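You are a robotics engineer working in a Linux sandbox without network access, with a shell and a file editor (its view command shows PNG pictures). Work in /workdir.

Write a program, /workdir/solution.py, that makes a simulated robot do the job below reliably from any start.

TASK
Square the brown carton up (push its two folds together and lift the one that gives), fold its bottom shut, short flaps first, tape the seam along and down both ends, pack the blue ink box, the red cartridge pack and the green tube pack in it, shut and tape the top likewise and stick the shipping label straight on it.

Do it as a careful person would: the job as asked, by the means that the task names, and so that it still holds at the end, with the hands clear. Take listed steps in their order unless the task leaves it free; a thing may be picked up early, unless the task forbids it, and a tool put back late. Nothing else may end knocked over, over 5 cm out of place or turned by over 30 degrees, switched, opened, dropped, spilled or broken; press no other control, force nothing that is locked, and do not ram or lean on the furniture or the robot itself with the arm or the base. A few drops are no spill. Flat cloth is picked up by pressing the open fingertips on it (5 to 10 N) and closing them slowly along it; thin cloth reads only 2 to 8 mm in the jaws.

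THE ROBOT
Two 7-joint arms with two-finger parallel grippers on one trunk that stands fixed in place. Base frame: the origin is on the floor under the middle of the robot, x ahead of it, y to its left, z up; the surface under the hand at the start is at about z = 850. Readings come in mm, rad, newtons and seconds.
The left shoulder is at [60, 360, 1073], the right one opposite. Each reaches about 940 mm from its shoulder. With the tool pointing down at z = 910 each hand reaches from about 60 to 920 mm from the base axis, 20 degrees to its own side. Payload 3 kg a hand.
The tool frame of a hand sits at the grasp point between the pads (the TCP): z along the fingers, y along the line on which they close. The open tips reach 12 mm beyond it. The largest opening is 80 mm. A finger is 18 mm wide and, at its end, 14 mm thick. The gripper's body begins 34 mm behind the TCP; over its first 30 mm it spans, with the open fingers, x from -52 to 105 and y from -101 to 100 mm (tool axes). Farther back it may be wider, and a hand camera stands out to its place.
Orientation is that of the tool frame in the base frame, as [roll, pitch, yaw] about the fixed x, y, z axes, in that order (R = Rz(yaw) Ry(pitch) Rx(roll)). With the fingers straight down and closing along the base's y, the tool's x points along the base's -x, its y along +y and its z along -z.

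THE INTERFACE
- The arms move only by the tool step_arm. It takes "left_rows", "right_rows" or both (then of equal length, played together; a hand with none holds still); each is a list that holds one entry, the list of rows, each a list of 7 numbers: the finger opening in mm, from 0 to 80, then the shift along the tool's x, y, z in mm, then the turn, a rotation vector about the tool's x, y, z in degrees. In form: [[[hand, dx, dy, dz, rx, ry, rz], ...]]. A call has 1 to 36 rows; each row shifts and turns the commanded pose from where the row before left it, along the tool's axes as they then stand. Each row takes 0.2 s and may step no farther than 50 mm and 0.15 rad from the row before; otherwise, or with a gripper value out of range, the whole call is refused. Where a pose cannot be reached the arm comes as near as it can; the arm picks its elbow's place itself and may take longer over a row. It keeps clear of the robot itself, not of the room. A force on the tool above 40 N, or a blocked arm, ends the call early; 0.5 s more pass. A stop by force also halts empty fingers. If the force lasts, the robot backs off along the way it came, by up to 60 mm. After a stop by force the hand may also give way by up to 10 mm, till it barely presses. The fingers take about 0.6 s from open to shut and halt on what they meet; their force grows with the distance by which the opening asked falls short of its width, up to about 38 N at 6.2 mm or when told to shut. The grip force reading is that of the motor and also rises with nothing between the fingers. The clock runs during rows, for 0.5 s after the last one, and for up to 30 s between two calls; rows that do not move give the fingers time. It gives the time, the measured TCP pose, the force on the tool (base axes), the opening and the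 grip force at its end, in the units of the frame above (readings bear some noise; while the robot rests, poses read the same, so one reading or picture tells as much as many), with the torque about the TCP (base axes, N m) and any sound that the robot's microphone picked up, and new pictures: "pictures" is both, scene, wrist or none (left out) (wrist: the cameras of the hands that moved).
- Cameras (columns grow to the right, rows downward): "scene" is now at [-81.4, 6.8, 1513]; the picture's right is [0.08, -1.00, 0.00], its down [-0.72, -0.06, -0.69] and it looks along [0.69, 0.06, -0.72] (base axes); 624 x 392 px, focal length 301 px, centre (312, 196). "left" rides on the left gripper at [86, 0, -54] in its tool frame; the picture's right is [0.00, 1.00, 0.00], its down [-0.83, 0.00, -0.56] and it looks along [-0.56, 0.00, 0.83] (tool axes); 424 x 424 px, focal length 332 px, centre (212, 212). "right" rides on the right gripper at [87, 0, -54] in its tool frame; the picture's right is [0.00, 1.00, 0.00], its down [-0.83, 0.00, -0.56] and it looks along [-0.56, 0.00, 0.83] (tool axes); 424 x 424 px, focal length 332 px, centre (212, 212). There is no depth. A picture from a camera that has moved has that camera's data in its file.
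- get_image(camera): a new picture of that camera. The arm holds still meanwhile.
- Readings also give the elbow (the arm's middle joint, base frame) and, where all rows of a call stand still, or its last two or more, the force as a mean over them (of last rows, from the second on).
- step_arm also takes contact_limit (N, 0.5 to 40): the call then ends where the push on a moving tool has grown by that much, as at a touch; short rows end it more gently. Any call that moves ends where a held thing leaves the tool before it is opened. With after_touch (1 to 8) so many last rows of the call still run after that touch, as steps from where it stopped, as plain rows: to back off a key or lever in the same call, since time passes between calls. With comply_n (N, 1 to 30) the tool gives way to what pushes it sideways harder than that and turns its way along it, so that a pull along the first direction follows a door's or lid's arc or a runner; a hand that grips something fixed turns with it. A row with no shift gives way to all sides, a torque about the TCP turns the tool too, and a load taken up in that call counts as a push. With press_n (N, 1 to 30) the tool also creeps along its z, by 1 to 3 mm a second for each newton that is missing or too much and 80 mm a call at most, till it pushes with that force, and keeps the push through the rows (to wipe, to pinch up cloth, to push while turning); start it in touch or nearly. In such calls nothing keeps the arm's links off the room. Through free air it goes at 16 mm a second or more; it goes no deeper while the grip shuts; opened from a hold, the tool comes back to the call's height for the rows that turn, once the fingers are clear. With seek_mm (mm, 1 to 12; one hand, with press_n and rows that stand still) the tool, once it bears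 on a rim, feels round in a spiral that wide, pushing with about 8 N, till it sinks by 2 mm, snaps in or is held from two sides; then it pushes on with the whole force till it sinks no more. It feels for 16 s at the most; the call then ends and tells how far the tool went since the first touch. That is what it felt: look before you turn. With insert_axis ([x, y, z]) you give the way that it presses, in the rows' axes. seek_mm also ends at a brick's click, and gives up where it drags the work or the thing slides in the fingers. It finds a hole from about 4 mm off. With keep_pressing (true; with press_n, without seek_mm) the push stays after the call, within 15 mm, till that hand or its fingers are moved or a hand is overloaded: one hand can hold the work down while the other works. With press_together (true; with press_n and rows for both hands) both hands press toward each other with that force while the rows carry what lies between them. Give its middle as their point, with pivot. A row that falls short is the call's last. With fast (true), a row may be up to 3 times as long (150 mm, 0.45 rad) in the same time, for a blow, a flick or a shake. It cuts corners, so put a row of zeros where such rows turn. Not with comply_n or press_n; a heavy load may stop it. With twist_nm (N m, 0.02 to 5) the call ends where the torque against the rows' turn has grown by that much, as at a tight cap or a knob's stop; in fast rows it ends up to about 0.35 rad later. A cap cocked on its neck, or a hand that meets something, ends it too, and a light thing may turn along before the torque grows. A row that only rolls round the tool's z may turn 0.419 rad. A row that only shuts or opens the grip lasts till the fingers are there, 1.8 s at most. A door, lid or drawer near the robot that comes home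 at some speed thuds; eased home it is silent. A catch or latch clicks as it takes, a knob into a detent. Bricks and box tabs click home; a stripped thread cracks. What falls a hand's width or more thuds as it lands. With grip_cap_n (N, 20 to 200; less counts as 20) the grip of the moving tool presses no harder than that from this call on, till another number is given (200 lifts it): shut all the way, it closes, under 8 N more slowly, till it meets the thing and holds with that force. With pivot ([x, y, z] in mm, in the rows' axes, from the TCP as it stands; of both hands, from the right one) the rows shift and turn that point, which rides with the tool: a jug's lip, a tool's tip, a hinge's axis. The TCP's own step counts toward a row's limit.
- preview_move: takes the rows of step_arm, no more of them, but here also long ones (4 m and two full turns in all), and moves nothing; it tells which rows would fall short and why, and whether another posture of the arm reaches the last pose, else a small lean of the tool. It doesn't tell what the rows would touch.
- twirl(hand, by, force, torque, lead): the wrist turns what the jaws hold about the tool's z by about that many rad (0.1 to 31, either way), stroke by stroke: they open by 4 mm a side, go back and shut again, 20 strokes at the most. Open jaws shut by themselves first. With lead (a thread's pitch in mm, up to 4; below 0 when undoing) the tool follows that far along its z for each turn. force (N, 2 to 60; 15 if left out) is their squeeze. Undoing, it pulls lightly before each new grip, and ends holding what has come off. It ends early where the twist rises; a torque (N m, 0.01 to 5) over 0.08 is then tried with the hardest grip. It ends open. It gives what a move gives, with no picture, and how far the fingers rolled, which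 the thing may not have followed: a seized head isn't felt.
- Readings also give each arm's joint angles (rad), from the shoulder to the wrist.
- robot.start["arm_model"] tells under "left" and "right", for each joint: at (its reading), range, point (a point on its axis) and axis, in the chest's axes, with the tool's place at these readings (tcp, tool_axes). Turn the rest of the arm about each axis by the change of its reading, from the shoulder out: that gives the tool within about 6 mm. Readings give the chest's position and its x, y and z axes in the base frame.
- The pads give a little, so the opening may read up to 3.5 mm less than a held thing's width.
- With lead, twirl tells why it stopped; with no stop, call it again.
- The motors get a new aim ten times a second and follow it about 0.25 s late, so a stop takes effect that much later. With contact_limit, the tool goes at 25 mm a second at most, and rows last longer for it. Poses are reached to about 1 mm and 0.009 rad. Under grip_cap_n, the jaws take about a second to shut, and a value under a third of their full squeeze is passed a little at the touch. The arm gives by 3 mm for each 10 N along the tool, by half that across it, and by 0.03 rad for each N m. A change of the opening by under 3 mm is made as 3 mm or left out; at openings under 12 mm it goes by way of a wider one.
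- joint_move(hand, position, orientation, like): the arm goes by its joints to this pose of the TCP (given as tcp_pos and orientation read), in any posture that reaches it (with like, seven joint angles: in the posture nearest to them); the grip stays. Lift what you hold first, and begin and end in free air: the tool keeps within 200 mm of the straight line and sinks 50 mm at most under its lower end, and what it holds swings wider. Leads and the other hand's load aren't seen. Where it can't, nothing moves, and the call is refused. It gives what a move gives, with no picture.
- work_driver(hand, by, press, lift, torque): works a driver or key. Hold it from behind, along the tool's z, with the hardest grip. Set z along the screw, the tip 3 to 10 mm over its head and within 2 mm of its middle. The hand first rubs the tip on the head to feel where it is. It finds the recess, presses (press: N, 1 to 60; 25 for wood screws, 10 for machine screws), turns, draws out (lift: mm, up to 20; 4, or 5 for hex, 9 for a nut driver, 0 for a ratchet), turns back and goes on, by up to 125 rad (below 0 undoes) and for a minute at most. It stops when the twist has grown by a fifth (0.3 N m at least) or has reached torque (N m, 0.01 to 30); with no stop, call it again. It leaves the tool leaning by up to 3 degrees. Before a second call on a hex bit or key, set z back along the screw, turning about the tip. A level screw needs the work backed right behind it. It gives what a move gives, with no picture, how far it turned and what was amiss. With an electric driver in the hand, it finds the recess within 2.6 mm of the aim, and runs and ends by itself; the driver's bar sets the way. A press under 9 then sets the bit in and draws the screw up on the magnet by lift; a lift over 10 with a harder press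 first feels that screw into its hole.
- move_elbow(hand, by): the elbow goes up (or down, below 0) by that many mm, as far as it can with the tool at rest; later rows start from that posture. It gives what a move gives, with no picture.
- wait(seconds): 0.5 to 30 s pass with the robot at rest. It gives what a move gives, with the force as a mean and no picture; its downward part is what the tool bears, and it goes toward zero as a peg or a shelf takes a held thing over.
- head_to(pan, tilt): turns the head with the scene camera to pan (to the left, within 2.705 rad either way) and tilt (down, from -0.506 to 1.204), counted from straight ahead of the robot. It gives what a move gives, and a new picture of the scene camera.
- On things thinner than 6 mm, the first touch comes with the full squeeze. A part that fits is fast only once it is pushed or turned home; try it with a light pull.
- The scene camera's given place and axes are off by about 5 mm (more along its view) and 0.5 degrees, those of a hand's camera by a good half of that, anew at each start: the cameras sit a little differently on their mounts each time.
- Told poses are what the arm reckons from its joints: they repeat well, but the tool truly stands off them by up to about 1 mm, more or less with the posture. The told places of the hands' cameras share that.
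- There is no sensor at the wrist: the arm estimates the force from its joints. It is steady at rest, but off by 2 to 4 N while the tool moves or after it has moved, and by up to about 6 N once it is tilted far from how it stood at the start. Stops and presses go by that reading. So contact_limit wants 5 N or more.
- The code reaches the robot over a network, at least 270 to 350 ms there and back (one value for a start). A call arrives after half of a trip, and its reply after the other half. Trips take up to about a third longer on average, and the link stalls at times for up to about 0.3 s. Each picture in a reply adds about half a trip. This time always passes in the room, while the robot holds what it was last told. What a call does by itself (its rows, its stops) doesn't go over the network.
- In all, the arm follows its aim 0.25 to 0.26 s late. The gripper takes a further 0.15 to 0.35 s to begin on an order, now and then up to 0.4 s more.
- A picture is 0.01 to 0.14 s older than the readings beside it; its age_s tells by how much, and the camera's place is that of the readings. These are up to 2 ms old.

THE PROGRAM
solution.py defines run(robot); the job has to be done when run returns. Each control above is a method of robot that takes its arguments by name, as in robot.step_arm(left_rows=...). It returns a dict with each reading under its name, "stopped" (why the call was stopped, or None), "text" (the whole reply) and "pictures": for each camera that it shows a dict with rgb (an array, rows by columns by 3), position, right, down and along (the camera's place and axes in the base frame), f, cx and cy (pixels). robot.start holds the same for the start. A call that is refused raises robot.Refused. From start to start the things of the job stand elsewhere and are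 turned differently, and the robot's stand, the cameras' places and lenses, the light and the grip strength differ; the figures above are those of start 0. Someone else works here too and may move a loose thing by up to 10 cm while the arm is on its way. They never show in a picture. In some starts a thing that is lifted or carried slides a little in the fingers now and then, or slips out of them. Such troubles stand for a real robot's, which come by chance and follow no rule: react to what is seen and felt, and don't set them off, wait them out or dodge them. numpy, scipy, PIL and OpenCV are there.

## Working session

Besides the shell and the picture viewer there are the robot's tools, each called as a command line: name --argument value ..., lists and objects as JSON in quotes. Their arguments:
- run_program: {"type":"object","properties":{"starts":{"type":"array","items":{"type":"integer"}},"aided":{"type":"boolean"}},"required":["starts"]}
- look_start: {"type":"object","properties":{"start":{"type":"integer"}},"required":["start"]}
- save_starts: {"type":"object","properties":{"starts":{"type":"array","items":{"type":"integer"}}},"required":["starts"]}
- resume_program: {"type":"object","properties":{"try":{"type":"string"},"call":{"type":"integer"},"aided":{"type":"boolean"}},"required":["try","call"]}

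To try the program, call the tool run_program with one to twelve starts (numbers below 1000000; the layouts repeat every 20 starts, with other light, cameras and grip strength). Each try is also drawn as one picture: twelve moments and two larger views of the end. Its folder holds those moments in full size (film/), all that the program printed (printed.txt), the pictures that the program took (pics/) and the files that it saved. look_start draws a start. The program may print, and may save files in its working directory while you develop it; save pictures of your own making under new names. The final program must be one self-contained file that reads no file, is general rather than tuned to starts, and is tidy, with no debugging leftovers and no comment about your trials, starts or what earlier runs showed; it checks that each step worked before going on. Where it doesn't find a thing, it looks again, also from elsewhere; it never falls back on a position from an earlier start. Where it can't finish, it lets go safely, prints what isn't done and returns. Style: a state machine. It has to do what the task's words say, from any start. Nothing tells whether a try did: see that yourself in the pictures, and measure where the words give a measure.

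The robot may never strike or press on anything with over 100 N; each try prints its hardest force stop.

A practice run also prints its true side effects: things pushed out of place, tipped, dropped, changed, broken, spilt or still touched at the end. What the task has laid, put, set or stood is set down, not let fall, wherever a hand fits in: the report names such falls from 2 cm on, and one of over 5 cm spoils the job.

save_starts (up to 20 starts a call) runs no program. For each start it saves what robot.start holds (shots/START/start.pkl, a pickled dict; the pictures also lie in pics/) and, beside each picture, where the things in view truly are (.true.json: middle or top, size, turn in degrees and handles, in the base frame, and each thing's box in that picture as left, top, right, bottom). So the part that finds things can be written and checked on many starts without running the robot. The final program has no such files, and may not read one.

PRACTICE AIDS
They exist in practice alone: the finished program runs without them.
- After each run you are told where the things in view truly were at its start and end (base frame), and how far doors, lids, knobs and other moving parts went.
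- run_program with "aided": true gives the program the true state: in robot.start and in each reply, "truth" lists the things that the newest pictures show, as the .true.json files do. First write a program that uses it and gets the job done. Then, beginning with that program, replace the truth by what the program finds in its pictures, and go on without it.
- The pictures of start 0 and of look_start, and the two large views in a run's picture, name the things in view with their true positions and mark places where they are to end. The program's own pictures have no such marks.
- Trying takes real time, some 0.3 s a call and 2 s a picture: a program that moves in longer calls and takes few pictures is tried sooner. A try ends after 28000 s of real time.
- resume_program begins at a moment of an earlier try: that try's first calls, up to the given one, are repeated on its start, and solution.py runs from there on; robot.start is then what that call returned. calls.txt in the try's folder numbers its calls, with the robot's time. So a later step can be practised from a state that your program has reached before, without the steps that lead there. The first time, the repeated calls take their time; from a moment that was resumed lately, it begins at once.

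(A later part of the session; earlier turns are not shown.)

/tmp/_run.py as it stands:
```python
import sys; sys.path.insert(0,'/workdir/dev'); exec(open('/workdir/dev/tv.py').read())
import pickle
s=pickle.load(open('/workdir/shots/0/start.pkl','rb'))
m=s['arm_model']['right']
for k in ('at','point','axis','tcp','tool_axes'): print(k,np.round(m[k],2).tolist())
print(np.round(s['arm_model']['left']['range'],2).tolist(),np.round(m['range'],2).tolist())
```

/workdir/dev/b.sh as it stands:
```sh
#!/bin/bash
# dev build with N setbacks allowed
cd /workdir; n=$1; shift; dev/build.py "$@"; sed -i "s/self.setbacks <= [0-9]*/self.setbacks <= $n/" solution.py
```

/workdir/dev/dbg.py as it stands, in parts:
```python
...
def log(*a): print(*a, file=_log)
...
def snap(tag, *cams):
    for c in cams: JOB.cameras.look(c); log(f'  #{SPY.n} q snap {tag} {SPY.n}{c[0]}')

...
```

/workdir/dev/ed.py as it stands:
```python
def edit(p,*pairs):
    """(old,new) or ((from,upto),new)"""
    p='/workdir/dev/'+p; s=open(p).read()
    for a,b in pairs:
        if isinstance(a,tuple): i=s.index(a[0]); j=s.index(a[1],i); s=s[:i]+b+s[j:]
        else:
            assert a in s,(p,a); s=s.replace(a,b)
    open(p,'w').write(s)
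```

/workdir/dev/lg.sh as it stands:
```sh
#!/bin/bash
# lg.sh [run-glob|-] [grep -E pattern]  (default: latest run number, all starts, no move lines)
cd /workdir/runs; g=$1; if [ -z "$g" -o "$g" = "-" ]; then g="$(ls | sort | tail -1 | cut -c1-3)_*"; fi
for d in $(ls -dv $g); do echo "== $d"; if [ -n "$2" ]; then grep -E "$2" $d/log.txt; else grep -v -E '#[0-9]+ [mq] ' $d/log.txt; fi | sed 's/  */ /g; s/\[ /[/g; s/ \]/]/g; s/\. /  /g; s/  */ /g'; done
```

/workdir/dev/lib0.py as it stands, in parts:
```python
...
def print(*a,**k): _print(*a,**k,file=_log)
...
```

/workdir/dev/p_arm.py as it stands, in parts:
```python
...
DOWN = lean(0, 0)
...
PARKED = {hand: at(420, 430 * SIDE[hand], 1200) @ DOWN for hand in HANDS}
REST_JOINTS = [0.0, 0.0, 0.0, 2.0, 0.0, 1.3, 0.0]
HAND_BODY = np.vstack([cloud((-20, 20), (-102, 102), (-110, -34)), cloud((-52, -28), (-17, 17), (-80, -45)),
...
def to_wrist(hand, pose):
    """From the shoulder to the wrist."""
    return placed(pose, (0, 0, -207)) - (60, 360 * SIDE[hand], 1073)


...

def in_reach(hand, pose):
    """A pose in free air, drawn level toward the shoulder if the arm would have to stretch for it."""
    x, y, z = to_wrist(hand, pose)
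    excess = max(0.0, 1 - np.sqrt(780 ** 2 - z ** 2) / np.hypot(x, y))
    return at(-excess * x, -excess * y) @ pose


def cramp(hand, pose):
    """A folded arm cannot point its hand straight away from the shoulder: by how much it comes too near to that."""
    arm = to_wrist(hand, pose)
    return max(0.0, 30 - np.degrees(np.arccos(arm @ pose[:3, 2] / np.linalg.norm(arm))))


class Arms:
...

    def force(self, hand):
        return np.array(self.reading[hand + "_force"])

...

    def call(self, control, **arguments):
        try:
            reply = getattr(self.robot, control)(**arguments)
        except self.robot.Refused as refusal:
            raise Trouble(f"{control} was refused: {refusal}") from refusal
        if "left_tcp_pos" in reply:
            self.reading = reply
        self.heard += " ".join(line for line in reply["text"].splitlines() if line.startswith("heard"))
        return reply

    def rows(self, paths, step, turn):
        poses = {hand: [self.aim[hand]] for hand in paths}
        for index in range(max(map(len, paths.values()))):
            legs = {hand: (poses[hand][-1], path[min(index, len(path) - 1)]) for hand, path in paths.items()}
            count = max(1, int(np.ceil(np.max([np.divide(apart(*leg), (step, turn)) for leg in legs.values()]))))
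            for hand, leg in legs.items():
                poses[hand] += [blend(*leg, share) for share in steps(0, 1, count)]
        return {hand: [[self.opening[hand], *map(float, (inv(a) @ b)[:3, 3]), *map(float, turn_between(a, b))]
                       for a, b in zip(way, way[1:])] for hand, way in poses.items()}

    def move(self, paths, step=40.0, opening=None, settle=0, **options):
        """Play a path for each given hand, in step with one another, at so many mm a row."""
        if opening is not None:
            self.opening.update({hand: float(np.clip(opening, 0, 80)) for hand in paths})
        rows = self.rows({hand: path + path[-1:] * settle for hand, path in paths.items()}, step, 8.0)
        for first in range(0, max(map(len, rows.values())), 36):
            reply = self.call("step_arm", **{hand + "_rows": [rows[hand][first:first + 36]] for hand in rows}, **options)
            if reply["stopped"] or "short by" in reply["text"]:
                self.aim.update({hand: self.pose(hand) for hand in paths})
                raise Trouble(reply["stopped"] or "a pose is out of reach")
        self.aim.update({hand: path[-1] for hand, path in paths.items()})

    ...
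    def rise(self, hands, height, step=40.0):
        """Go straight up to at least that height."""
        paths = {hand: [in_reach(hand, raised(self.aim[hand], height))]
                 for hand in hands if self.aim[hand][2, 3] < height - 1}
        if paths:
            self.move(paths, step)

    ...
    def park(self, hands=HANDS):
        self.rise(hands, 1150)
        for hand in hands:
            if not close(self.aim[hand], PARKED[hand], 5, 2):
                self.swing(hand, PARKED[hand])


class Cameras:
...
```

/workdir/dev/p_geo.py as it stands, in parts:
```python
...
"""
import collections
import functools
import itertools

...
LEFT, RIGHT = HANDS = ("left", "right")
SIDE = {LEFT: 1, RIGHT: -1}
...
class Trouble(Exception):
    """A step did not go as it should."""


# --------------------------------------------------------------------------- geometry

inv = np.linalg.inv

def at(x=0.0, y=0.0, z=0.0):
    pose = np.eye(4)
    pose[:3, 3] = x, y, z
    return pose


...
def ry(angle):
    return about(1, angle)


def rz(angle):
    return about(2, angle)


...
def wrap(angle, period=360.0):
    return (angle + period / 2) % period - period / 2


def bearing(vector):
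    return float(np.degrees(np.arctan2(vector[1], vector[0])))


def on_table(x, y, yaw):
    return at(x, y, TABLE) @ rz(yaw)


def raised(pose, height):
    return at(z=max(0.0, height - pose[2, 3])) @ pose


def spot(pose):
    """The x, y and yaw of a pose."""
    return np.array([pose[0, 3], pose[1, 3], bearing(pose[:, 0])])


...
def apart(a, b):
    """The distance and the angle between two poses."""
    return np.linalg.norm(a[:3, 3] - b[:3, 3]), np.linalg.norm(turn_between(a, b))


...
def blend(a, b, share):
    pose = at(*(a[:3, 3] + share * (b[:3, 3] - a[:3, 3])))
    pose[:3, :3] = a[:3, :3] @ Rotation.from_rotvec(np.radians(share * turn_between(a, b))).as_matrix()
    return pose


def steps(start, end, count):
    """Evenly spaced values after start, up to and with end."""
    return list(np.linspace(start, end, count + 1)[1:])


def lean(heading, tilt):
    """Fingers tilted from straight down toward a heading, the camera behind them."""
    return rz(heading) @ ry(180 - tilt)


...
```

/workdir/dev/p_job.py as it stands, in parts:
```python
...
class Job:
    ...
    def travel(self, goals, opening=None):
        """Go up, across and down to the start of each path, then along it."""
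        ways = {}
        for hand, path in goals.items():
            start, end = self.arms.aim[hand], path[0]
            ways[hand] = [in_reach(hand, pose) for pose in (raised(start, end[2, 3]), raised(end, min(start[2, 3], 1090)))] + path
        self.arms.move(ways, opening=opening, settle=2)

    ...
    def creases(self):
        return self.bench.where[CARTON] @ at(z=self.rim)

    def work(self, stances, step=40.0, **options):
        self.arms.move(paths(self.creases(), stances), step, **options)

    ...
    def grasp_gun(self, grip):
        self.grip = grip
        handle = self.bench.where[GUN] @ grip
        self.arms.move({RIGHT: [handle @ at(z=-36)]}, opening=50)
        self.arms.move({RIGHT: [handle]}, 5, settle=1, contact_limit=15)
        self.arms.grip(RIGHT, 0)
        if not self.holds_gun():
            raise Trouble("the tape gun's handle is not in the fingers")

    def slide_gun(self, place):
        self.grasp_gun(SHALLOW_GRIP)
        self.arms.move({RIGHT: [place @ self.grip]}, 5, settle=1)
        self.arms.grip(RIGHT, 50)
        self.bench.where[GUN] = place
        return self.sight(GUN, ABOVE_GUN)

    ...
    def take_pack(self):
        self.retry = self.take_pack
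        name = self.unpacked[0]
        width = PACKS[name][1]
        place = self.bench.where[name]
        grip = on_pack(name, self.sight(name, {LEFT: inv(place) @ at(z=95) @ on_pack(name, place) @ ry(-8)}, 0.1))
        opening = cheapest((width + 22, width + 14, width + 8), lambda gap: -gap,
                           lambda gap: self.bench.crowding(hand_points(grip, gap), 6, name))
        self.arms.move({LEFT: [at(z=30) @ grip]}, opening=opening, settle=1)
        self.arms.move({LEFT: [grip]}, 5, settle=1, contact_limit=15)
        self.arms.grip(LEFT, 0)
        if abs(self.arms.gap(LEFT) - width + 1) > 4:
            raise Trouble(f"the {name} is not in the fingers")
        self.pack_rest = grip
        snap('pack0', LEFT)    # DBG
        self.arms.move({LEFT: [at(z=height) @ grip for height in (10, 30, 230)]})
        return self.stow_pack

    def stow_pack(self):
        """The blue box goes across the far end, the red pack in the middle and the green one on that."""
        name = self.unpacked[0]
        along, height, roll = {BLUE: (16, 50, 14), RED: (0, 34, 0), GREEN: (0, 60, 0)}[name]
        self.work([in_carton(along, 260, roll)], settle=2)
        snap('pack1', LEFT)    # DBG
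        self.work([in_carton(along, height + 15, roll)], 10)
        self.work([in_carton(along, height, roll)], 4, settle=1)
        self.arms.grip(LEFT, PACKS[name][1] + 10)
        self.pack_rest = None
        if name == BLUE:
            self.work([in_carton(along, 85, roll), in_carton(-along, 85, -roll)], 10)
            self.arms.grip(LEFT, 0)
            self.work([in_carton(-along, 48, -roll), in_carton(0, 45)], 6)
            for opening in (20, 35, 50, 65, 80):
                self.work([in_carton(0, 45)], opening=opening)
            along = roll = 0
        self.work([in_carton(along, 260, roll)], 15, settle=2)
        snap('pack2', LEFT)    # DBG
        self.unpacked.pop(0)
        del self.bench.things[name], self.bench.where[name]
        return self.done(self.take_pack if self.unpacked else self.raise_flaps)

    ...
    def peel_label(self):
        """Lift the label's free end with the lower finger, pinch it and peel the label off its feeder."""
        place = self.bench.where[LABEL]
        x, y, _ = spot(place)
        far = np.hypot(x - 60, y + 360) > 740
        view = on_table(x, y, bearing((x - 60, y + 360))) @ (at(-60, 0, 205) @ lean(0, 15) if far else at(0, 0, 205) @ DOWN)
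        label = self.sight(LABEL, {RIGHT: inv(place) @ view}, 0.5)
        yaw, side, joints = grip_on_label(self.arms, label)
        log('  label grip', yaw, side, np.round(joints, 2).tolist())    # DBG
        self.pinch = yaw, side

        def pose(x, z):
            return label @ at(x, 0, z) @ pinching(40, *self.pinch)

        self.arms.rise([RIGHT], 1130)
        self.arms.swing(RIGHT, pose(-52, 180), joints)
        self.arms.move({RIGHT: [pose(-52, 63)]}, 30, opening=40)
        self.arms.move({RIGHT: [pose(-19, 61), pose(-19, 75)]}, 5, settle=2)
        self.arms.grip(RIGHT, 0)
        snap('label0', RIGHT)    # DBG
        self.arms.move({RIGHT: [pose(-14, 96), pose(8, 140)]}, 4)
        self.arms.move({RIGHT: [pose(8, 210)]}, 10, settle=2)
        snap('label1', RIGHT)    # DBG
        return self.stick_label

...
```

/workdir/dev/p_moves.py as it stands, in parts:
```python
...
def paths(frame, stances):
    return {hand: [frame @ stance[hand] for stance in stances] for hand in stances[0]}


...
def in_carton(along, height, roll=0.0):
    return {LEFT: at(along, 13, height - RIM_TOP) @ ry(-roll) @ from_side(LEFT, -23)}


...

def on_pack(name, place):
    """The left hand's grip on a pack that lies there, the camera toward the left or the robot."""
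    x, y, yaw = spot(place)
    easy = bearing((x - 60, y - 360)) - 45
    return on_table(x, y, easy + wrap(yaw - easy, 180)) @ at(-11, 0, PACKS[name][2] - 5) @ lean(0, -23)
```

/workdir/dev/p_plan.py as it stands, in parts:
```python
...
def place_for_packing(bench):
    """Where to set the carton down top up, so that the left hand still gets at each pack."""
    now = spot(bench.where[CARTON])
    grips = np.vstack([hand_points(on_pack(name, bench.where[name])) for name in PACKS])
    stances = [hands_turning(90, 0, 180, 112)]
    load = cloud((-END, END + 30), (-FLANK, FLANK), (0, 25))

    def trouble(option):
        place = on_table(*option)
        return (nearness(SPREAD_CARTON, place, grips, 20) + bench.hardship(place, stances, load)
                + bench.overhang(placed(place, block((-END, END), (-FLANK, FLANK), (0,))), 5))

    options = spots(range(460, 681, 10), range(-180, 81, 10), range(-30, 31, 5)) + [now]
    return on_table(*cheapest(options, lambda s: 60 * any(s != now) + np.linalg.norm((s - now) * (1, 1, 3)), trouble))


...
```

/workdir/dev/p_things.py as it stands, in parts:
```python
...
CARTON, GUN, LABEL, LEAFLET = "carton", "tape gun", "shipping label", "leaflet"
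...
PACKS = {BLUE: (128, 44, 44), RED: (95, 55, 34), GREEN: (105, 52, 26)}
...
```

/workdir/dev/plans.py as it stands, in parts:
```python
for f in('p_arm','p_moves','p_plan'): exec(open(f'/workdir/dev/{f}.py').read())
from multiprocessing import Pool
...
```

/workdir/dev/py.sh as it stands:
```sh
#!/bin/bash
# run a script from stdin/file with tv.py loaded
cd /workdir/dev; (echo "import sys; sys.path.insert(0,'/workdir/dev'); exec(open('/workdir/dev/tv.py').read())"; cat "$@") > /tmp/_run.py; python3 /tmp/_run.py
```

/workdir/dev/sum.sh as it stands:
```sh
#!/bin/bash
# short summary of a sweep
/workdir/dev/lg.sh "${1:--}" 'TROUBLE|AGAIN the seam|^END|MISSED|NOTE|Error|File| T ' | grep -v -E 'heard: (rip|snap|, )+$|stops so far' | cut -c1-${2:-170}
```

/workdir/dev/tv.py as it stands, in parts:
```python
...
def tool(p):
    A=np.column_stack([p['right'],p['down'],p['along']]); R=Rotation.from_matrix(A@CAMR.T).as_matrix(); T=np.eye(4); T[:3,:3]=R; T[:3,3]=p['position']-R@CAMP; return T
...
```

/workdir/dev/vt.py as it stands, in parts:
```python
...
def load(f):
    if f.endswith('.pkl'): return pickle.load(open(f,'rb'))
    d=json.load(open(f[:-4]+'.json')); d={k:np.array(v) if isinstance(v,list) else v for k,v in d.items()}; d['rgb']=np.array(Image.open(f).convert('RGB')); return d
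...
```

```bash
cd /workdir && cat > /tmp/e.py <<'E'
import sys; sys.path.insert(0,'/workdir/dev')
from ed import edit
edit('p_geo.py',('''    """A step did not go as it should."""
''','''    """A step did not go as it should."""


class OutOfReach(Trouble):
    """An arm has ended short of a pose."""
'''),('import collections\n','import collections\nimport contextlib\n'))
edit('p_arm.py',(('def in_reach(hand, pose):','def cramp(hand'),'''def stretch(hand, pose):
    """How long the arm has to be for a pose; its last joint sits 88 mm to the side of the wrist."""
    arm = to_wrist(hand, pose) @ pose[:3, :3]
    return np.hypot(np.hypot(*arm[:2]) - 88, arm[2])


def drawn_in(hand, pose, most=ARM_LENGTH):
    """The pose, shifted level toward the shoulder as far as the arm needs."""
    while stretch(hand, pose) > most:
        pose = at(*-0.003 * to_wrist(hand, pose)[:2]) @ pose
    return pose


def leaned(hand, pose, pivot=0.0):
    """The pose, tilted toward the shoulder as far as the arm needs, about a point that far below it."""
    hinge = at(*pose[:3, 3]) @ at(z=-pivot) @ rz(bearing(to_wrist(hand, pose)))
    poses = [hinge @ ry(-tilt) @ inv(hinge) @ pose for tilt in range(35)]
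    return next((pose for pose in poses if stretch(hand, pose) <= ARM_LENGTH), poses[-1])


def winding(hand, pose):
    """The heading of a hand that points down, counted so that it never passes the wrist's stop."""
    middle = bearing(to_wrist(hand, pose)) + 45
    return middle + wrap(bearing(-pose[:3, 0]) - middle)


'''),
('REST_JOINTS = [','ARM_LENGTH = 706.0\nREST_JOINTS = ['),
('''            for hand, leg in legs.items():
                poses[hand] += [blend(*leg, share) for share in steps(0, 1, count)]
''','''            for hand, leg in legs.items():
                most = max(ARM_LENGTH, *(stretch(hand, pose) + 1 for pose in leg))
                poses[hand] += [drawn_in(hand, blend(*leg, share), most) for share in steps(0, 1, count)]
'''),
('''raise Trouble(reply["stopped"] or "a pose is out of reach")''','''raise Trouble(reply["stopped"]) if reply["stopped"] else OutOfReach("a pose is out of reach")'''),
('[in_reach(hand, raised(self.aim[hand], height))]','[drawn_in(hand, raised(self.aim[hand], height))]'),
('''        self.rise(hands, 1150)
        for hand in hands:
''','''        for hand in hands:
            with contextlib.suppress(OutOfReach):
                self.rise([hand], 1150)
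        for hand in hands:
'''),
(('    def force(self, hand):','    def call(self'),''),
)
E
python3 /tmp/e.py; grep -n "in_reach\|\.force(\|\.give(" dev/p_*.py; cat dev/ed.py
```

```text
dev/p_job.py:47:            self.travel({hand: [in_reach(hand, guess @ pose)] for hand, pose in stance.items()}, 80)
dev/p_job.py:66:            ways[hand] = [in_reach(hand, pose) for pose in (raised(start, end[2, 3]), raised(end, min(start[2, 3], 1090)))] + path
dev/p_job.py:208:        self.arms.move({RIGHT: [in_reach(RIGHT, at(z=height) @ gun @ self.grip) for height in (4, 12, 26, 45, 100)]}, 25)
dev/p_job.py:290:        self.arms.move({RIGHT: [in_reach(RIGHT, at(z=height) @ rest) for height in (110, 25)]}, 30)
def edit(p,*pairs):
    """(old,new) or ((from,upto),new)"""
    p='/workdir/dev/'+p; s=open(p).read()
    for a,b in pairs:
        if isinstance(a,tuple): i=s.index(a[0]); j=s.index(a[1],i); s=s[:i]+b+s[j:]
        else:
            assert a in s,(p,a); s=s.replace(a,b)
    open(p,'w').write(s)
```

```bash
cd /workdir && cat > /tmp/a.py <<'E'
for f in('p_arm','p_moves','p_plan'): exec(open(f'/workdir/dev/{f}.py').read())
import re
s=pickle.load(open('/workdir/shots/0/start.pkl','rb'))
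def fk(hand,j):
    m=s['arm_model'][hand]; link=at(0,0,1073); tool=at(*m['tcp']); tool[:3,:3]=np.transpose(m['tool_axes'])
    for p,a,q in zip(m['point'],m['axis'],np.subtract(j,m['at'])):
        h=at(*p); h[:3,:3]=cv2.Rodrigues(np.multiply(a,q))[0]; link=link@h@at(*np.negative(p))
    return link@tool
for d in sorted(glob.glob('/workdir/runs/05*/log.txt')):
    ls=open(d).read().split('\n')
    for i,l in enumerate(ls):
        if 'stretched' in l:
            q=[x for x in ls[i:i+5] if ' q ' in x][0]; h='left' if 'left hand' in l else 'right'
            j=eval(re.search(h[0]+r'(\[.*?\])',q).group(1)); print(d[14:26],h,j[3],round(stretch(h,fk(h,j))))
E
dev/py.sh /tmp/a.py
```

```text
050_start40/ right 0.43 718
050_start40/ right 0.44 719
050_start41/ right 0.5 719
050_start41/ right 0.49 719
053_start40/ right 0.39 719
053_start40/ right 0.44 719
053_start40/ right 0.42 719
055_start40/ right 0.46 719
055_start40/ right 0.43 719
055_start40/ right 0.44 719
055_start49/ left 0.48 719
055_start49/ left 0.52 719
```

```bash
cd /workdir && cat > /tmp/e.py <<'E'
import sys; sys.path.insert(0,'/workdir/dev')
from ed import edit
edit('p_arm.py',(('def winding(hand, pose):','def cramp(hand'),'''def twist(hand, pose):
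    """How far the wrist of a hand that points down is turned from the middle of its range."""
    return wrap(bearing(-pose[:3, 0]) - bearing(to_wrist(hand, pose)) + 45 * SIDE[hand])


def halfway(hand, start, end):
    """A pose between two others, by way of which the wrist does not run into its stop."""
    middle = blend(start, end, 0.5)
    astray = abs(wrap(twist(hand, middle) - (twist(hand, start) + twist(hand, end)) / 2)) > 90
    if astray and max(start[2, 2], end[2, 2]) < -0.7:
        return at(*middle[:3, 3]) @ lean(bearing(middle[:3, 0]), 0)
    return middle


'''))
edit('p_moves.py',(('def on_pack(name, place):','\n\n\n') if 0 else '''    """The left hand's grip on a pack that lies there, the camera toward the left or the robot."""
    x, y, yaw = spot(place)
    easy = bearing((x - 60, y - 360)) - 45
    return on_table(x, y, easy + wrap(yaw - easy, 180)) @ at(-11, 0, PACKS[name][2] - 5) @ lean(0, -23)
''','''    """The left hand's grip on a pack that lies there, whichever way round suits the arm better."""
    grips = [place @ rz(turn) @ at(-11, 0, PACKS[name][2] - 5) @ lean(0, -23) for turn in (0, 180)]
    return leaned(LEFT, min((grip for grip in grips if abs(twist(LEFT, grip)) < 150),
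                            key=lambda grip: abs(twist(LEFT, grip)) + 8 * max(0.0, stretch(LEFT, grip) - ARM_LENGTH)))
'''))
edit('p_job.py',
('''            self.travel({hand: [in_reach(hand, guess @ pose)] for hand, pose in stance.items()}, 80)''',
'''            self.travel({hand: [leaned(hand, guess @ pose, pose[2, 3] - 40)] for hand, pose in stance.items()}, 80)'''),
('''            ways[hand] = [in_reach(hand, pose) for pose in (raised(start, end[2, 3]), raised(end, min(start[2, 3], 1090)))] + path
''','''            height = max(end[2, 3], OVERHEAD if apart(start, end)[1] > 45 else min(start[2, 3], OVERHEAD))
            start, end = raised(start, height), raised(end, height)
            ways[hand] = [drawn_in(hand, pose) for pose in (start, halfway(hand, start, end), end)] + path
'''),
('''        handle = self.bench.where[GUN] @ grip
''','''        handle = leaned(RIGHT, self.bench.where[GUN] @ grip)
'''),
('''self.arms.move({RIGHT: [place @ self.grip]}, 5, settle=1)''','''self.arms.move({RIGHT: [leaned(RIGHT, place @ self.grip)]}, 5, settle=1)'''),
('in_reach(','drawn_in('),
('''        self.arms.move({LEFT: [at(z=30) @ grip]}, opening=opening, settle=1)
''','''        self.travel({LEFT: [at(z=30) @ grip]}, opening)
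'''),
('''[at(z=height) @ grip for height in (10, 30, 230)]''','''[drawn_in(LEFT, at(z=height) @ grip) for height in (10, 30, 230)]'''),
('''        self.work([in_carton(along, 260, roll)], settle=2)
        snap('pack1\'''','''        self.travel(paths(self.creases(), [in_carton(along, 260, roll)]))
        snap('pack1\''''),
('''        x, y, _ = spot(place)
        far = np.hypot(x - 60, y + 360) > 740
        view = on_table(x, y, bearing((x - 60, y + 360))) @ (at(-60, 0, 205) @ lean(0, 15) if far else at(0, 0, 205) @ DOWN)
''','''        x, y, _ = spot(place)
        view = on_table(x, y, bearing((x - 60, y + 360))) @ at(z=205) @ DOWN
'''),
)
edit('p_arm.py',('ARM_LENGTH = 706.0\n','ARM_LENGTH = 706.0\nOVERHEAD = 1100.0    # a hand at this height passes over the carton\n'))
E
python3 /tmp/e.py; dev/b.sh 3
```

```text
1450 lines
```

run_program --starts '[40,44,49,53,56,50]' --aided true

```text
start 40: the program ran to its end; ended at 765 s after 301 calls; force stops 0; side effects: none; picture: runs/056_start40/film.png
truly, at the start (base frame, mm): brown carton middle [608.0, 75.0, 852.0], turned -49.0 degrees; blue ink box middle [320.0, 234.0, 872.0], turned 150.0 degrees; brown carton inside top [573.0, 44.0, 928.0], turned -49.0 degrees; red cartridge pack middle [424.0, 131.0, 867.0], turned 59.0 degrees; green tube pack middle [477.0, 273.0, 863.0], turned -42.0 degrees; shipping label middle [925.0, -390.0, 925.0], turned -16.0 degrees; brown carton back bottom flap middle [639.0, -98.0, 861.0], turned to 0.0 degrees (shut 90.0, open 0.0); brown carton back wall middle [708.0, -37.0, 861.0], turned to 178.0 degrees (shut 90.0, open 0.0); brown carton front bottom flap middle [540.0, 15.0, 852.0], turned to 0.0 degrees (shut 90.0, open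 0.0); brown carton left bottom flap middle [520.0, 44.0, 858.0], turned to 0.0 degrees (shut 90.0, open 0.0); brown carton left top flap middle [651.0, 159.0, 858.0], turned to 0.0 degrees (shut 90.0, open 0.0); red tape gun middle [837.0, -170.0, 879.0], turned 54.0 degrees; brown carton left wall middle [585.0, 102.0, 858.0], turned to 2.0 degrees (shut 90.0, open 0.0); brown carton back top flap middle [776.0, 23.0, 861.0], turned to 0.0 degrees (shut 90.0, open 0.0); brown carton front top flap middle [677.0, 136.0, 852.0], turned to 0.0 degrees (shut 90.0, open 0.0)
truly, at the end (base frame, mm): brown carton middle [579.0, 86.0, 905.0], turned -8.0 degrees; blue ink box middle [644.0, 7.0, 879.0], turned 84.0 degrees; shipping label middle [925.0, -390.0, 925.0], turned -16.0 degrees
truly, parts that move: brown carton back bottom flap turns from 90 (shut) to 0 (open) degrees: 0 at the start, 0 to 90.3 on the way, 90 at the end; brown carton back wall turns from 90 (shut) to 0 (open) degrees: 178 at the start, 52.8 to 178 on the way, 91.1 at the end; brown carton front bottom flap turns from 90 (shut) to 0 (open) degrees: 0 at the start, 0 to 90.3 on the way, 90 at the end; brown carton left bottom flap turns from 90 (shut) to 0 (open) degrees: 0 at the start, 0 to 90 on the way, 89.7 at the end; brown carton left top flap turns from 90 (shut) to 0 (open) degrees: 0 at the start, -3.3 to 103.7 on the way, 87.9 at the end; brown carton left wall turns from 90 (shut) to 0 (open) degrees: 2 at the start, 2 to 127.2 on the way, 88.9 at the end; brown carton back top flap turns from 90 (shut) to 0 (open) degrees: 0 at the start, -71.4 to 90.3 on the way, 52 at the end; brown carton front top flap turns from 90 (shut) to 0 (open) degrees: 0 at the start, -70.6 to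 90.3 on the way, 51.9 at the end
Could not yet shut and tape its top: stopped in row 23 (right hand): the held thing left the tool; the commanded pose is now the measured one.
Could not yet shut and tape its top: a pose is out of reach.
Could not yet shut and tape its top: a pose is out of reach.
Could not yet shut and tape its top: a pose is out of reach.
Not done: shut and tape its top, stick the label on.

start 44: the program ran to its end; ended at 1007 s after 434 calls; force stops 0; side effects: none; picture: runs/056_start44/film.png
truly, at the start (base frame, mm): brown carton middle [562.0, 28.0, 852.0], turned -38.0 degrees; blue ink box middle [341.0, 117.0, 872.0], turned -22.0 degrees; brown carton inside top [533.0, -9.0, 928.0], turned -38.0 degrees; red cartridge pack middle [451.0, 256.0, 867.0], turned -59.0 degrees; green tube pack middle [631.0, 236.0, 863.0], turned 105.0 degrees; shipping label middle [956.0, -352.0, 925.0], turned -58.0 degrees; brown carton back bottom flap middle [623.0, -137.0, 861.0], turned to 0.0 degrees (shut 90.0, open 0.0); brown carton front bottom flap middle [505.0, -44.0, 852.0], turned to 0.0 degrees (shut 90.0, open 0.0); brown carton left bottom flap middle [480.0, -19.0, 858.0], turned to 0.0 degrees (shut 90.0, open 0.0); brown carton back wall middle [680.0, -65.0, 861.0], turned to 178.0 degrees (shut 90.0, open 0.0); brown carton left top flap middle [589.0, 118.0, 858.0], turned to 0.0 degrees (shut 90.0, open 0.0); brown carton left wall middle [534.0, 50.0, 858.0], turned to 2.0 degrees (shut 90.0, open 0.0); brown carton front top flap middle [619.0, 100.0, 852.0], turned to 0.0 degrees (shut 90.0, open 0.0); brown carton back top flap middle [736.0, 7.0, 861.0], turned to 0.0 degrees (shut 90.0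, open 0.0); carton leaflet middle [940.0, 198.0, 983.0], turned -45.0 degrees
truly, at the end (base frame, mm): brown carton middle [592.0, 66.0, 905.0], turned -8.0 degrees; shipping label middle [577.0, -33.0, 960.0], turned -98.0 degrees
truly, parts that move: brown carton back bottom flap turns from 90 (shut) to 0 (open) degrees: 0 at the start, 0 to 90.3 on the way, 90 at the end; brown carton front bottom flap turns from 90 (shut) to 0 (open) degrees: 0 at the start, 0 to 90.3 on the way, 90 at the end; brown carton left bottom flap turns from 90 (shut) to 0 (open) degrees: 0 at the start, 0 to 90 on the way, 89.7 at the end; brown carton back wall turns from 90 (shut) to 0 (open) degrees: 178 at the start, 53.6 to 178 on the way, 91.9 at the end; brown carton left top flap turns from 90 (shut) to 0 (open) degrees: 0 at the start, -4.4 to 102.4 on the way, 89.8 at the end; brown carton left wall turns from 90 (shut) to 0 (open) degrees: 2 at the start, 2 to 126.4 on the way, 88.1 at the end; brown carton front top flap turns from 90 (shut) to 0 (open) degrees: 0 at the start, -73.2 to 90.3 on the way, 90.1 at the end; brown carton back top flap turns from 90 (shut) to 0 (open) degrees: 0 at the start, -72.3 to 90.3 on the way, 89.9 at the end
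Could not yet pack the red cartridge pack: stopped in row 6 (left hand): the held thing left the tool; the commanded pose is now the measured one.
Could not yet shut and tape its top: stopped in row 7 (right hand): the held thing left the tool; the commanded pose is now the measured one.
Could not yet shut and tape its top: the seam is not taped.
The job is done.

start 49: the program ran to its end; ended at 766 s after 330 calls; force stops 0; side effects: none; picture: runs/056_start49/film.png
truly, at the start (base frame, mm): brown carton middle [603.0, -34.0, 852.0], turned -54.0 degrees; blue ink box middle [534.0, 181.0, 872.0], turned -8.0 degrees; brown carton inside top [565.0, -61.0, 928.0], turned -54.0 degrees; red cartridge pack middle [793.0, 169.0, 867.0], turned 159.0 degrees; green tube pack middle [787.0, 294.0, 863.0], turned -2.0 degrees; shipping label middle [693.0, -569.0, 925.0], turned -98.0 degrees; brown carton back bottom flap middle [616.0, -209.0, 861.0], turned to 0.0 degrees (shut 90.0, open 0.0); red tape gun middle [667.0, -398.0, 879.0], turned -10.0 degrees; brown carton back wall middle [690.0, -156.0, 861.0], turned to 178.0 degrees (shut 90.0, open 0.0); brown carton front bottom flap middle [529.0, -87.0, 852.0], turned to 0.0 degrees (shut 90.0, open 0.0); brown carton left wall middle [582.0, -5.0, 858.0], turned to 2.0 degrees (shut 90.0, open 0.0); brown carton left top flap middle [654.0, 46.0, 858.0], turned to 0.0 degrees (shut 90.0, open 0.0); brown carton left bottom flap middle [511.0, -56.0, 858.0], turned to 0.0 degrees (shut 90.0, open 0.0); brown carton front top flap middle [677.0, 19.0, 852.0], turned to 0.0 degrees (shut 90.0, open 0.0); brown carton back top flap middle [764.0, -103.0, 861.0], turned to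 0.0 degrees (shut 90.0, open 0.0); label feeder middle [719.0, -573.0, 887.0], turned -98.0 degrees
truly, at the end (base frame, mm): shipping label middle [565.0, -13.0, 960.0], turned -97.0 degrees; red tape gun middle [669.0, -395.0, 879.0], turned -9.0 degrees
truly, parts that move: brown carton back bottom flap turns from 90 (shut) to 0 (open) degrees: 0 at the start, 0 to 90.3 on the way, 90 at the end; brown carton back wall turns from 90 (shut) to 0 (open) degrees: 178 at the start, 52.6 to 178 on the way, 89.7 at the end; brown carton front bottom flap turns from 90 (shut) to 0 (open) degrees: 0 at the start, 0 to 90.3 on the way, 90 at the end; brown carton left wall turns from 90 (shut) to 0 (open) degrees: 2 at the start, 2 to 127.4 on the way, 90.3 at the end; brown carton left top flap turns from 90 (shut) to 0 (open) degrees: 0 at the start, -2.8 to 99.6 on the way, 89.7 at the end; brown carton left bottom flap turns from 90 (shut) to 0 (open) degrees: 0 at the start, 0 to 90 on the way, 89.7 at the end; brown carton front top flap turns from 90 (shut) to 0 (open) degrees: 0 at the start, -69.8 to 90.1 on the way, 90 at the end; brown carton back top flap turns from 90 (shut) to 0 (open) degrees: 0 at the start, -72.1 to 90.1 on the way, 89.8 at the end
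The job is done.

start 53: the program ran to its end; ended at 243 s after 101 calls; force stops 0; side effects: none; picture: runs/056_start53/film.png
truly, at the start (base frame, mm): brown carton middle [650.0, 25.0, 852.0], turned -90.0 degrees; blue ink box middle [526.0, 370.0, 872.0], turned 14.0 degrees; brown carton inside top [603.0, 25.0, 928.0], turned -90.0 degrees; red cartridge pack middle [803.0, 310.0, 867.0], turned 101.0 degrees; green tube pack middle [790.0, 178.0, 863.0], turned 12.0 degrees; shipping label middle [675.0, -490.0, 925.0], turned -90.0 degrees; brown carton right bottom flap middle [563.0, -160.0, 854.0], turned to -0.0 degrees (shut 90.0, open 0.0); red tape gun middle [669.0, -351.0, 879.0], turned 10.0 degrees; brown carton right wall middle [650.0, -160.0, 854.0], turned to 2.0 degrees (shut 90.0, open 0.0); brown carton back bottom flap middle [559.0, -125.0, 861.0], turned to 0.0 degrees (shut 90.0, open 0.0); brown carton back wall middle [650.0, -125.0, 861.0], turned to 178.0 degrees (shut 90.0, open 0.0); brown carton back top flap middle [741.0, -125.0, 861.0], turned to 0.0 degrees (shut 90.0, open 0.0); label feeder middle [701.0, -490.0, 887.0], turned -90.0 degrees; brown carton left wall middle [650.0, 60.0, 858.0], turned to 2.0 degrees (shut 90.0, open 0.0); brown carton left bottom flap middle [563.0, 60.0, 858.0], turned to 0.0 degrees (shut 90.0, open 0.0); brown carton front bottom flap middle [559.0, 25.0, 852.0], turned to 0.0 degrees (shut 90.0, open 0.0)
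truly, at the end (base frame, mm): brown carton middle [562.0, 87.0, 979.0], turned 173.0 degrees; blue ink box middle [526.0, 370.0, 872.0], turned 14.0 degrees; brown carton inside top [553.0, 11.0, 1026.0], turned 173.0 degrees; red cartridge pack middle [803.0, 310.0, 867.0], turned 101.0 degrees; green tube pack middle [790.0, 178.0, 863.0], turned 12.0 degrees; shipping label middle [675.0, -490.0, 925.0], turned -90.0 degrees; brown carton front bottom flap middle [558.0, 57.0, 1056.0], turned to 51.3 degrees (shut 90.0, open 0.0); label feeder middle [701.0, -490.0, 887.0], turned -90.0 degrees; red tape gun middle [669.0, -351.0, 879.0], turned 10.0 degrees; brown carton back bottom flap middle [546.0, -36.0, 1056.0], turned to 51.7 degrees (shut 90.0, open 0.0); brown carton back wall middle [542.0, -66.0, 979.0], turned to 90.4 degrees (shut 90.0, open 0.0); brown carton right bottom flap middle [479.0, 19.0, 1030.0], turned to 87.3 degrees (shut 90.0, open 0.0)
truly, parts that move: brown carton right bottom flap turns from 90 (shut) to 0 (open) degrees: -0 at the start, -0 to 101.2 on the way, 87.3 at the end; brown carton right wall turns from 90 (shut) to 0 (open) degrees: 2 at the start, 2 to 127.3 on the way, 89.6 at the end; brown carton back bottom flap turns from 90 (shut) to 0 (open) degrees: 0 at the start, 0 to 90.3 on the way, 51.7 at the end; brown carton back wall turns from 90 (shut) to 0 (open) degrees: 178 at the start, 52.7 to 178 on the way, 90.4 at the end; brown carton back top flap turns from 90 (shut) to 0 (open) degrees: 0 at the start, 0 to 1.4 on the way, 0.7 at the end; brown carton left wall turns from 90 (shut) to 0 (open) degrees: 2 at the start, 2 to 127.3 on the way, 89.6 at the end; brown carton left bottom flap turns from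 90 (shut) to 0 (open) degrees: 0 at the start, 0 to 90 on the way, 87.3 at the end; brown carton front bottom flap turns from 90 (shut) to 0 (open) degrees: 0 at the start, 0 to 90.3 on the way, 51.3 at the end
Could not yet shut and tape its bottom: the long flaps are not down.
Could not yet shut and tape its bottom: the seam is not taped.
Could not yet shut and tape its bottom: the long flaps are not down.
Could not yet shut and tape its bottom: the seam is not taped.
Not done: shut and tape its bottom, pack the blue ink box, pack the red cartridge pack, pack the green tube pack, shut and tape its top, stick the label on.

start 56: the program ran to its end; ended at 484 s after 188 calls; force stops 0; side effects: none; picture: runs/056_start56/film.png
truly, at the start (base frame, mm): blue ink box middle [495.0, 309.0, 872.0], turned -2.0 degrees; brown carton inside top [306.0, 47.0, 928.0], turned -75.0 degrees; red cartridge pack middle [590.0, 172.0, 867.0], turned 165.0 degrees; green tube pack middle [642.0, 327.0, 863.0], turned 53.0 degrees; shipping label middle [420.0, -525.0, 925.0], turned -112.0 degrees; carton leaflet middle [779.0, -44.0, 983.0], turned -95.0 degrees; red tape gun middle [465.0, -322.0, 879.0], turned 4.0 degrees; brown carton back top flap middle [479.0, -60.0, 861.0], turned to 0.0 degrees (shut 90.0, open 0.0); brown carton left top flap middle [426.0, 117.0, 858.0], turned to 0.0 degrees (shut 90.0, open 0.0); brown carton front top flap middle [440.0, 84.0, 852.0], turned to 0.0 degrees (shut 90.0, open 0.0); brown carton back wall middle [391.0, -84.0, 861.0], turned to 178.0 degrees (shut 90.0, open 0.0); brown carton left wall middle [342.0, 94.0, 858.0], turned to 2.0 degrees (shut 90.0, open 0.0)
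truly, at the end (base frame, mm): brown carton middle [507.0, 127.0, 979.0], turned 173.0 degrees; blue ink box middle [495.0, 309.0, 872.0], turned -2.0 degrees; brown carton inside top [497.0, 50.0, 1026.0], turned 173.0 degrees; red cartridge pack middle [590.0, 172.0, 867.0], turned 165.0 degrees; green tube pack middle [642.0, 327.0, 863.0], turned 53.0 degrees; shipping label middle [420.0, -525.0, 925.0], turned -112.0 degrees; label feeder middle [444.0, -534.0, 887.0], turned -112.0 degrees; brown carton front bottom flap middle [502.0, 89.0, 1032.0], turned to 90.2 degrees (shut 90.0, open 0.0); brown carton right bottom flap middle [423.0, 59.0, 1028.0], turned to 89.9 degrees (shut 90.0, open 0.0); brown carton right wall middle [385.0, 65.0, 979.0], turned to 88.9 degrees (shut 90.0, open 0.0); red tape gun middle [635.0, -191.0, 877.0], turned -90.0 degrees; brown carton front top flap middle [507.0, 126.0, 888.0], turned to 0.9 degrees (shut 90.0, open 0.0); brown carton left bottom flap middle [569.0, 42.0, 1028.0], turned to 89.9 degrees (shut 90.0, open 0.0)
truly, parts that move: brown carton back top flap turns from 90 (shut) to 0 (open) degrees: 0 at the start, 0 to 0.9 on the way, 0.4 at the end; brown carton left top flap turns from 90 (shut) to 0 (open) degrees: 0 at the start, 0 to 0 on the way, 0 at the end; brown carton front top flap turns from 90 (shut) to 0 (open) degrees: 0 at the start, -0.4 to 0.9 on the way, 0.9 at the end; brown carton back wall turns from 90 (shut) to 0 (open) degrees: 178 at the start, 53 to 178 on the way, 91.1 at the end; brown carton left wall turns from 90 (shut) to 0 (open) degrees: 2 at the start, 2 to 127 on the way, 88.9 at the end; brown carton left bottom flap turns from 90 (shut) to 0 (open) degrees: 0 at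 the start, 0 to 90 on the way, 89.9 at the end; brown carton front bottom flap turns from 90 (shut) to 0 (open) degrees: 0 at the start, 0 to 90.3 on the way, 90.2 at the end; brown carton back bottom flap turns from 90 (shut) to 0 (open) degrees: 0 at the start, 0 to 90.3 on the way, 90.1 at the end
Could not yet shut and tape its bottom: stopped in row 5 (right hand): the held thing left the tool; the commanded pose is now the measured one.
Could not yet shut and tape its bottom: the tape gun does not show clearly.
Could not yet shut and tape its bottom: the tape gun does not show clearly.
Could not yet shut and tape its bottom: the tape gun does not show clearly.
Not done: shut and tape its bottom, pack the blue ink box, pack the red cartridge pack, pack the green tube pack, shut and tape its top, stick the label on.

start 50: the program ran to its end; ended at 801 s after 342 calls; force stops 0; side effects: none; picture: runs/056_start50/film.png
truly, at the start (base frame, mm): brown carton middle [468.0, 0.0, 852.0], turned -80.0 degrees; blue ink box middle [298.0, 229.0, 872.0], turned 102.0 degrees; brown carton inside top [421.0, -7.0, 928.0], turned -80.0 degrees; red cartridge pack middle [496.0, 329.0, 867.0], turned 7.0 degrees; green tube pack middle [588.0, 198.0, 863.0], turned 129.0 degrees; shipping label middle [568.0, -522.0, 925.0], turned -115.0 degrees; brown carton back top flap middle [583.0, -132.0, 861.0], turned to 0.0 degrees (shut 90.0, open 0.0); carton leaflet middle [781.0, -20.0, 983.0], turned -91.0 degrees; brown carton back wall middle [492.0, -147.0, 861.0], turned to 178.0 degrees (shut 90.0, open 0.0); red tape gun middle [456.0, -350.0, 879.0], turned 5.0 degrees; brown carton front top flap middle [558.0, 16.0, 852.0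], turned to 0.0 degrees (shut 90.0, open 0.0); brown carton left top flap middle [548.0, 50.0, 858.0], turned to 0.0 degrees (shut 90.0, open 0.0); brown carton back bottom flap middle [402.0, -163.0, 861.0], turned to 0.0 degrees (shut 90.0, open 0.0); brown carton left wall middle [462.0, 35.0, 858.0], turned to 2.0 degrees (shut 90.0, open 0.0); brown carton left bottom flap middle [376.0, 21.0, 858.0], turned to 0.0 degrees (shut 90.0, open 0.0); brown carton front bottom flap middle [378.0, -15.0, 852.0], turned to 0.0 degrees (shut 90.0, open 0.0)
truly, at the end (base frame, mm): brown carton middle [468.0, 189.0, 905.0], turned 0.0 degrees; shipping label middle [468.0, 87.0, 960.0], turned -90.0 degrees; red tape gun middle [457.0, -348.0, 879.0], turned 6.0 degrees; brown carton front top flap middle [468.0, 151.0, 958.0], turned to 90.2 degrees (shut 90.0, open 0.0); label feeder middle [592.0, -533.0, 887.0], turned -115.0 degrees; brown carton left top flap middle [397.0, 113.0, 954.0], turned to 89.9 degrees (shut 90.0, open 0.0); brown carton back top flap middle [473.0, 74.0, 958.0], turned to 90.0 degrees (shut 90.0, open 0.0); brown carton left wall middle [359.0, 111.0, 905.0], turned to 88.1 degrees (shut 90.0, open 0.0)
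truly, parts that move: brown carton back top flap turns from 90 (shut) to 0 (open) degrees: 0 at the start, -69.7 to 90.3 on the way, 90 at the end; brown carton back wall turns from 90 (shut) to 0 (open) degrees: 178 at the start, 52.6 to 178 on the way, 91.9 at the end; brown carton front top flap turns from 90 (shut) to 0 (open) degrees: 0 at the start, -70.4 to 90.3 on the way, 90.2 at the end; brown carton left top flap turns from 90 (shut) to 0 (open) degrees: 0 at the start, -4 to 100.7 on the way, 89.9 at the end; brown carton back bottom flap turns from 90 (shut) to 0 (open) degrees: 0 at the start, 0 to 90.2 on the way, 90 at the end; brown carton left wall turns from 90 (shut) to 0 (open) degrees: 2 at the start, 2 to 127.4 on the way, 88.1 at the end; brown carton left bottom flap turns from 90 (shut) to 0 (open) degrees: 0 at the start, 0 to 89.9 on the way, 89.7 at the end; brown carton front bottom flap turns from 90 (shut) to 0 (open) degrees: 0 at the start, 0 to 90.1 on the way, 90 at the end
Could not yet shut and tape its bottom: stopped in row 19 (right hand): the held thing left the tool; the commanded pose is now the measured one.
The job is done.
```

```bash
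cd /workdir && dev/sum.sh - 150; for s in 40 44 56 50; do echo == $s; grep -v ' q ' runs/056_start$s/log.txt | grep -B3 -A3 'T stopped: stopped\|T stopped in\|T.*held thing' | cut -c1-130; done | head -70
```

```text
== 056_start40
 NOTE opened [-15, -6, 1, 9, 11, 11]
 NOTE gun 34.9 [57.9 2.2 -0.7] [0 0 3.4]
 NOTE heard [118 -44][118 -14][98 12.][-120 -17][-120 -44] 14 0
 NOTE gun 34.9 [58.2 1.4 -0.2] [0 0 2.7]
 #180 T the left forearm leant on something, up to 5 N
 #181 T the left forearm leant on something, up to 6 N
 #182 T the left forearm leant on something, up to 6 N
 #273 T stopped in row 23 (right hand): the held thing left the tool; the commanded pose is now the measured one
TROUBLE take_gun stopped in row 23 (right hand): the held thing left the tool; the commanded pose is now the measured one
 #282 T right hand out of reach, approached as far as the arm can: row 2 (row 2: the arm is stretched; short by 22.0 mm and 0.035 rad)
TROUBLE recover a pose is out of reach
 #290 T right hand out of reach, approached as far as the arm can: row 2 (row 2: the arm is stretched; short by 22.0 mm and 0.052 rad)
TROUBLE recover a pose is out of reach
 #298 T right hand out of reach, approached as far as the arm can: row 2 (row 2: the arm is stretched; short by 21.0 mm and 0.052 rad)
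TROUBLE recover a pose is out of reach
END #301 t765
== 056_start44
 NOTE opened [-13, -3, 6, 15, 15, 15]
 NOTE gun 44.3 [58.5 2.7 0.5] [0.1 0 9.3]
 NOTE heard [118 -44][118 -14][98 9.][-120 -17][-120 -44] 13 0
 NOTE gun 43.6 [58.9 3.2 0.3] [-0.1 0 -3.]
 #191 T stopped in row 6 (left hand): the held thing left the tool; the commanded pose is now the measured one
TROUBLE take_pack stopped in row 6 (left hand): the held thing left the tool; the commanded pose is now the measured one
 #207 T the left forearm leant on something, up to 7 N
 #208 T the left forearm leant on something, up to 8 N
 #272 T stopped in row 7 (right hand): the held thing left the tool; the commanded pose is now the measured one
TROUBLE take_gun stopped in row 7 (right hand): the held thing left the tool; the commanded pose is now the measured one
 NOTE gun 44.0 [57.9 2.8 -0.5] [0 0 4.9]
AGAIN the seam is not taped
 NOTE gun 44.5 [58.3 3.6 0.5] [0 0 7.]
 NOTE heard [118 -44][118 -14][98 9.][-120 -17][-120 -44] 13 0
 NOTE gun 43.8 [57.7 3.8 0.3] [0 0 6.]
END #434 t1006
== 056_start49
 NOTE opened [-18, -7, 6, 16, 19, 20]
 NOTE gun 30.8 [58.3 4.5 0.1] [0 0 3.8]
 NOTE heard [118 -44][118 -14][98 9.][-120 -17][-120 -44] 13 0
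 NOTE gun 30.7 [57 3.4 -0.1] [0 0 3.9]
 NOTE gun 31.1 [56.6 2.6 -0.5] [0.1 0 6.4]
 NOTE heard [118 -44][118 -14][98 12.][-120 -17][-120 -44] 13 0
 NOTE gun 31.3 [55.9 2.7 -0.5] [0 0 5.1]
END #330 t765
== 056_start50
 NOTE opened [-12, -1, 11, 20, 24, 24]
 NOTE gun 44.2 [56.8 3.7 0.3] [0 0 3.3]
 NOTE heard [118 -44][118 -14][98 13.5][-120 -17][-120 -44] 13 0
 NOTE gun 43.6 [56.4 3.8 0.5] [0 0 2.5]
 #102 T stopped in row 19 (right hand): the held thing left the tool; the commanded pose is now the measured one
TROUBLE return_gun stopped in row 19 (right hand): the held thing left the tool; the commanded pose is now the measured one
 NOTE gun 44.8 [56 2.8 -0.9] [0 0 0.1]
 NOTE gun 44.2 [56.7 3.9 0.3] [0 0 4.8]
 NOTE heard [118 -44][118 -14][98 10.5][-120 -17][-120 -44] 13 0
 NOTE gun 44.1 [57.2 3.8 0.5] [0 0 5.7]
END #342 t801
== 056_start53
 NOTE opened [-1, 7, 16, 24, 25, 25]
TROUBLE fold_long_flaps the long flaps are not down
AGAIN the seam is not taped
TROUBLE fold_long_flaps the long flaps are not down
AGAIN the seam is not taped
END #101 t243
== 056_start56
 NOTE opened [-20, -10, 4, 16, 18, 18]
 NOTE gun 29.9 [59.2 3 0.2] [0 0 3.8]
 NOTE heard [118 -44][118 -14][98 10.5][-120 -17][-120 -44] 13 0
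 NOTE gun 30.0 [58.2 3.9 -0.3] [0 0 3.2]
 #103 T heard: thud
 #103 T stopped in row 5 (right hand): the held thing left the tool; the commanded pose is now the measured one
TROUBLE return_gun stopped in row 5 (right hand): the held thing left the tool; the commanded pose is now the measured one
TROUBLE recover the tape gun does not show clearly
TROUBLE recover the tape gun does not show clearly
TROUBLE recover the tape gun does not show clearly
END #188 t481
== 40
  #270 m r[ 789.8 -205.4  879.8] F[0.4 1.  0.5] g50.0
  #271 m r[ 789.3 -205.4  880.2] F[0.  0.9 2.3] g22.0
  #272 m r[ 789.7 -205.7  978.4] F[-0.6  0.5 -5.8] g22.0
  #273 T stopped in row 23 (right hand): the held thing left the tool; the commanded pose is now the measured one
  #273 m r[ 678.7 -180.7 1180.1] F[ 0.8 -0.2  0. ] g0.0
TROUBLE take_gun stopped in row 23 (right hand): the held thing left the tool; the commanded pose is now the measured one
  S ltf=90 lw=89 btf=87 ftf=87 bw=91 fbf=90 rtf=90 rw=89 
AGAIN stopped in row 23 (right hand): the held thing left the tool; the commanded pose is now the measured one
RECOVER #274 t693
== 44
  #187 m l[444.  266.4 909.7] F[ 0.3 -0.7 -1.7] g76.8
  #188 m l[444.6 266.5 879.5] F[-0.3 -0.3 -1.4] g76.8
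  #189 m l[444.6 266.5 879.6] F[-0.2 -0.2 -1.1] g53.5
  #191 T stopped in row 6 (left hand): the held thing left the tool; the commanded pose is now the measured one
  #191 m l[ 443.2  266.9 1062.8] F[-1.7  0.  -1.9] g0.0
TROUBLE take_pack stopped in row 6 (left hand): the held thing left the tool; the commanded pose is now the measured one
  S ftf=-35 ltf=-2 lw=88 btf=-35 bbf=90 bw=92 rbf=90 rw=88 
AGAIN stopped in row 6 (left hand): the held thing left the tool; the commanded pose is now the measured one
RECOVER #192 t453
--
  #269 m r[ 798.8 -206.4  918.7] F[0.7 0.7 1.9] g49.9
  #270 m r[ 798.7 -206.5  881.3] F[-0.2  0.9  1.7] g49.9
  #271 m r[ 798.8 -206.4  882. ] F[-2.4  0.6  3.3] g22.0
  #272 T stopped in row 7 (right hand): the held thing left the tool; the commanded pose is now the measured one
  #272 m r[ 798.9 -206.2  981. ] F[ 1.   1.5 -0.4] g0.0
TROUBLE take_gun stopped in row 7 (right hand): the held thing left the tool; the commanded pose is now the measured one
  S ltf=90 lw=88 ftf=87 btf=87 bw=92 fbf=90 rtf=90 rw=88 
AGAIN stopped in row 7 (right hand): the held thing left the tool; the commanded pose is now the measured one
RECOVER #273 t643
== 56
  #100 m r[ 501.4 -145.9 1269.8] F[ 4.3 -1.9 -8. ] g22.0
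   NOTE gun 30.0 [58.2  3.9 -0.3] [0.  0.  3.2]
  #103 T heard: thud
  #103 T stopped in row 5 (right hand): the held thing left the tool; the commanded pose is now the measured one
  #103 m r[ 481.  -203.4 1188.6] F[ 2.8 -0.5 -2.2] g0.0
TROUBLE return_gun stopped in row 5 (right hand): the held thing left the tool; the commanded pose is now the measured one
  S fbf=90 rbf=90 bbf=90 lbf=90 rw=89 lw=89 bw=91 ftf=1 
AGAIN stopped in row 5 (right hand): the held thing left the tool; the commanded pose is now the measured one
RECOVER #104 t261
== 50
RETURN_GUN #98 t251
  #99 m r[ 498.8 -148.  1269.6] F[-2.7  1.8 -2.6] g21.8
   NOTE gun 43.6 [56.4  3.8  0.5] [0.  0.  2.5]
  #102 T stopped in row 19 (right hand): the held thing left the tool; the commanded pose is now the measured one
  #102 m r[ 421.9 -371.3  918.3] F[ 0.2  0.7 -1. ] g0.0
TROUBLE return_gun stopped in row 19 (right hand): the held thing left the tool; the commanded pose is now the measured one
  S fbf=90 rbf=90 bbf=90 lbf=90 rw=88 bw=92 lw=88 ftf=1 
AGAIN stopped in row 19 (right hand): the held thing left the tool; the commanded pose is now the measured one
RECOVER #103 t259
```

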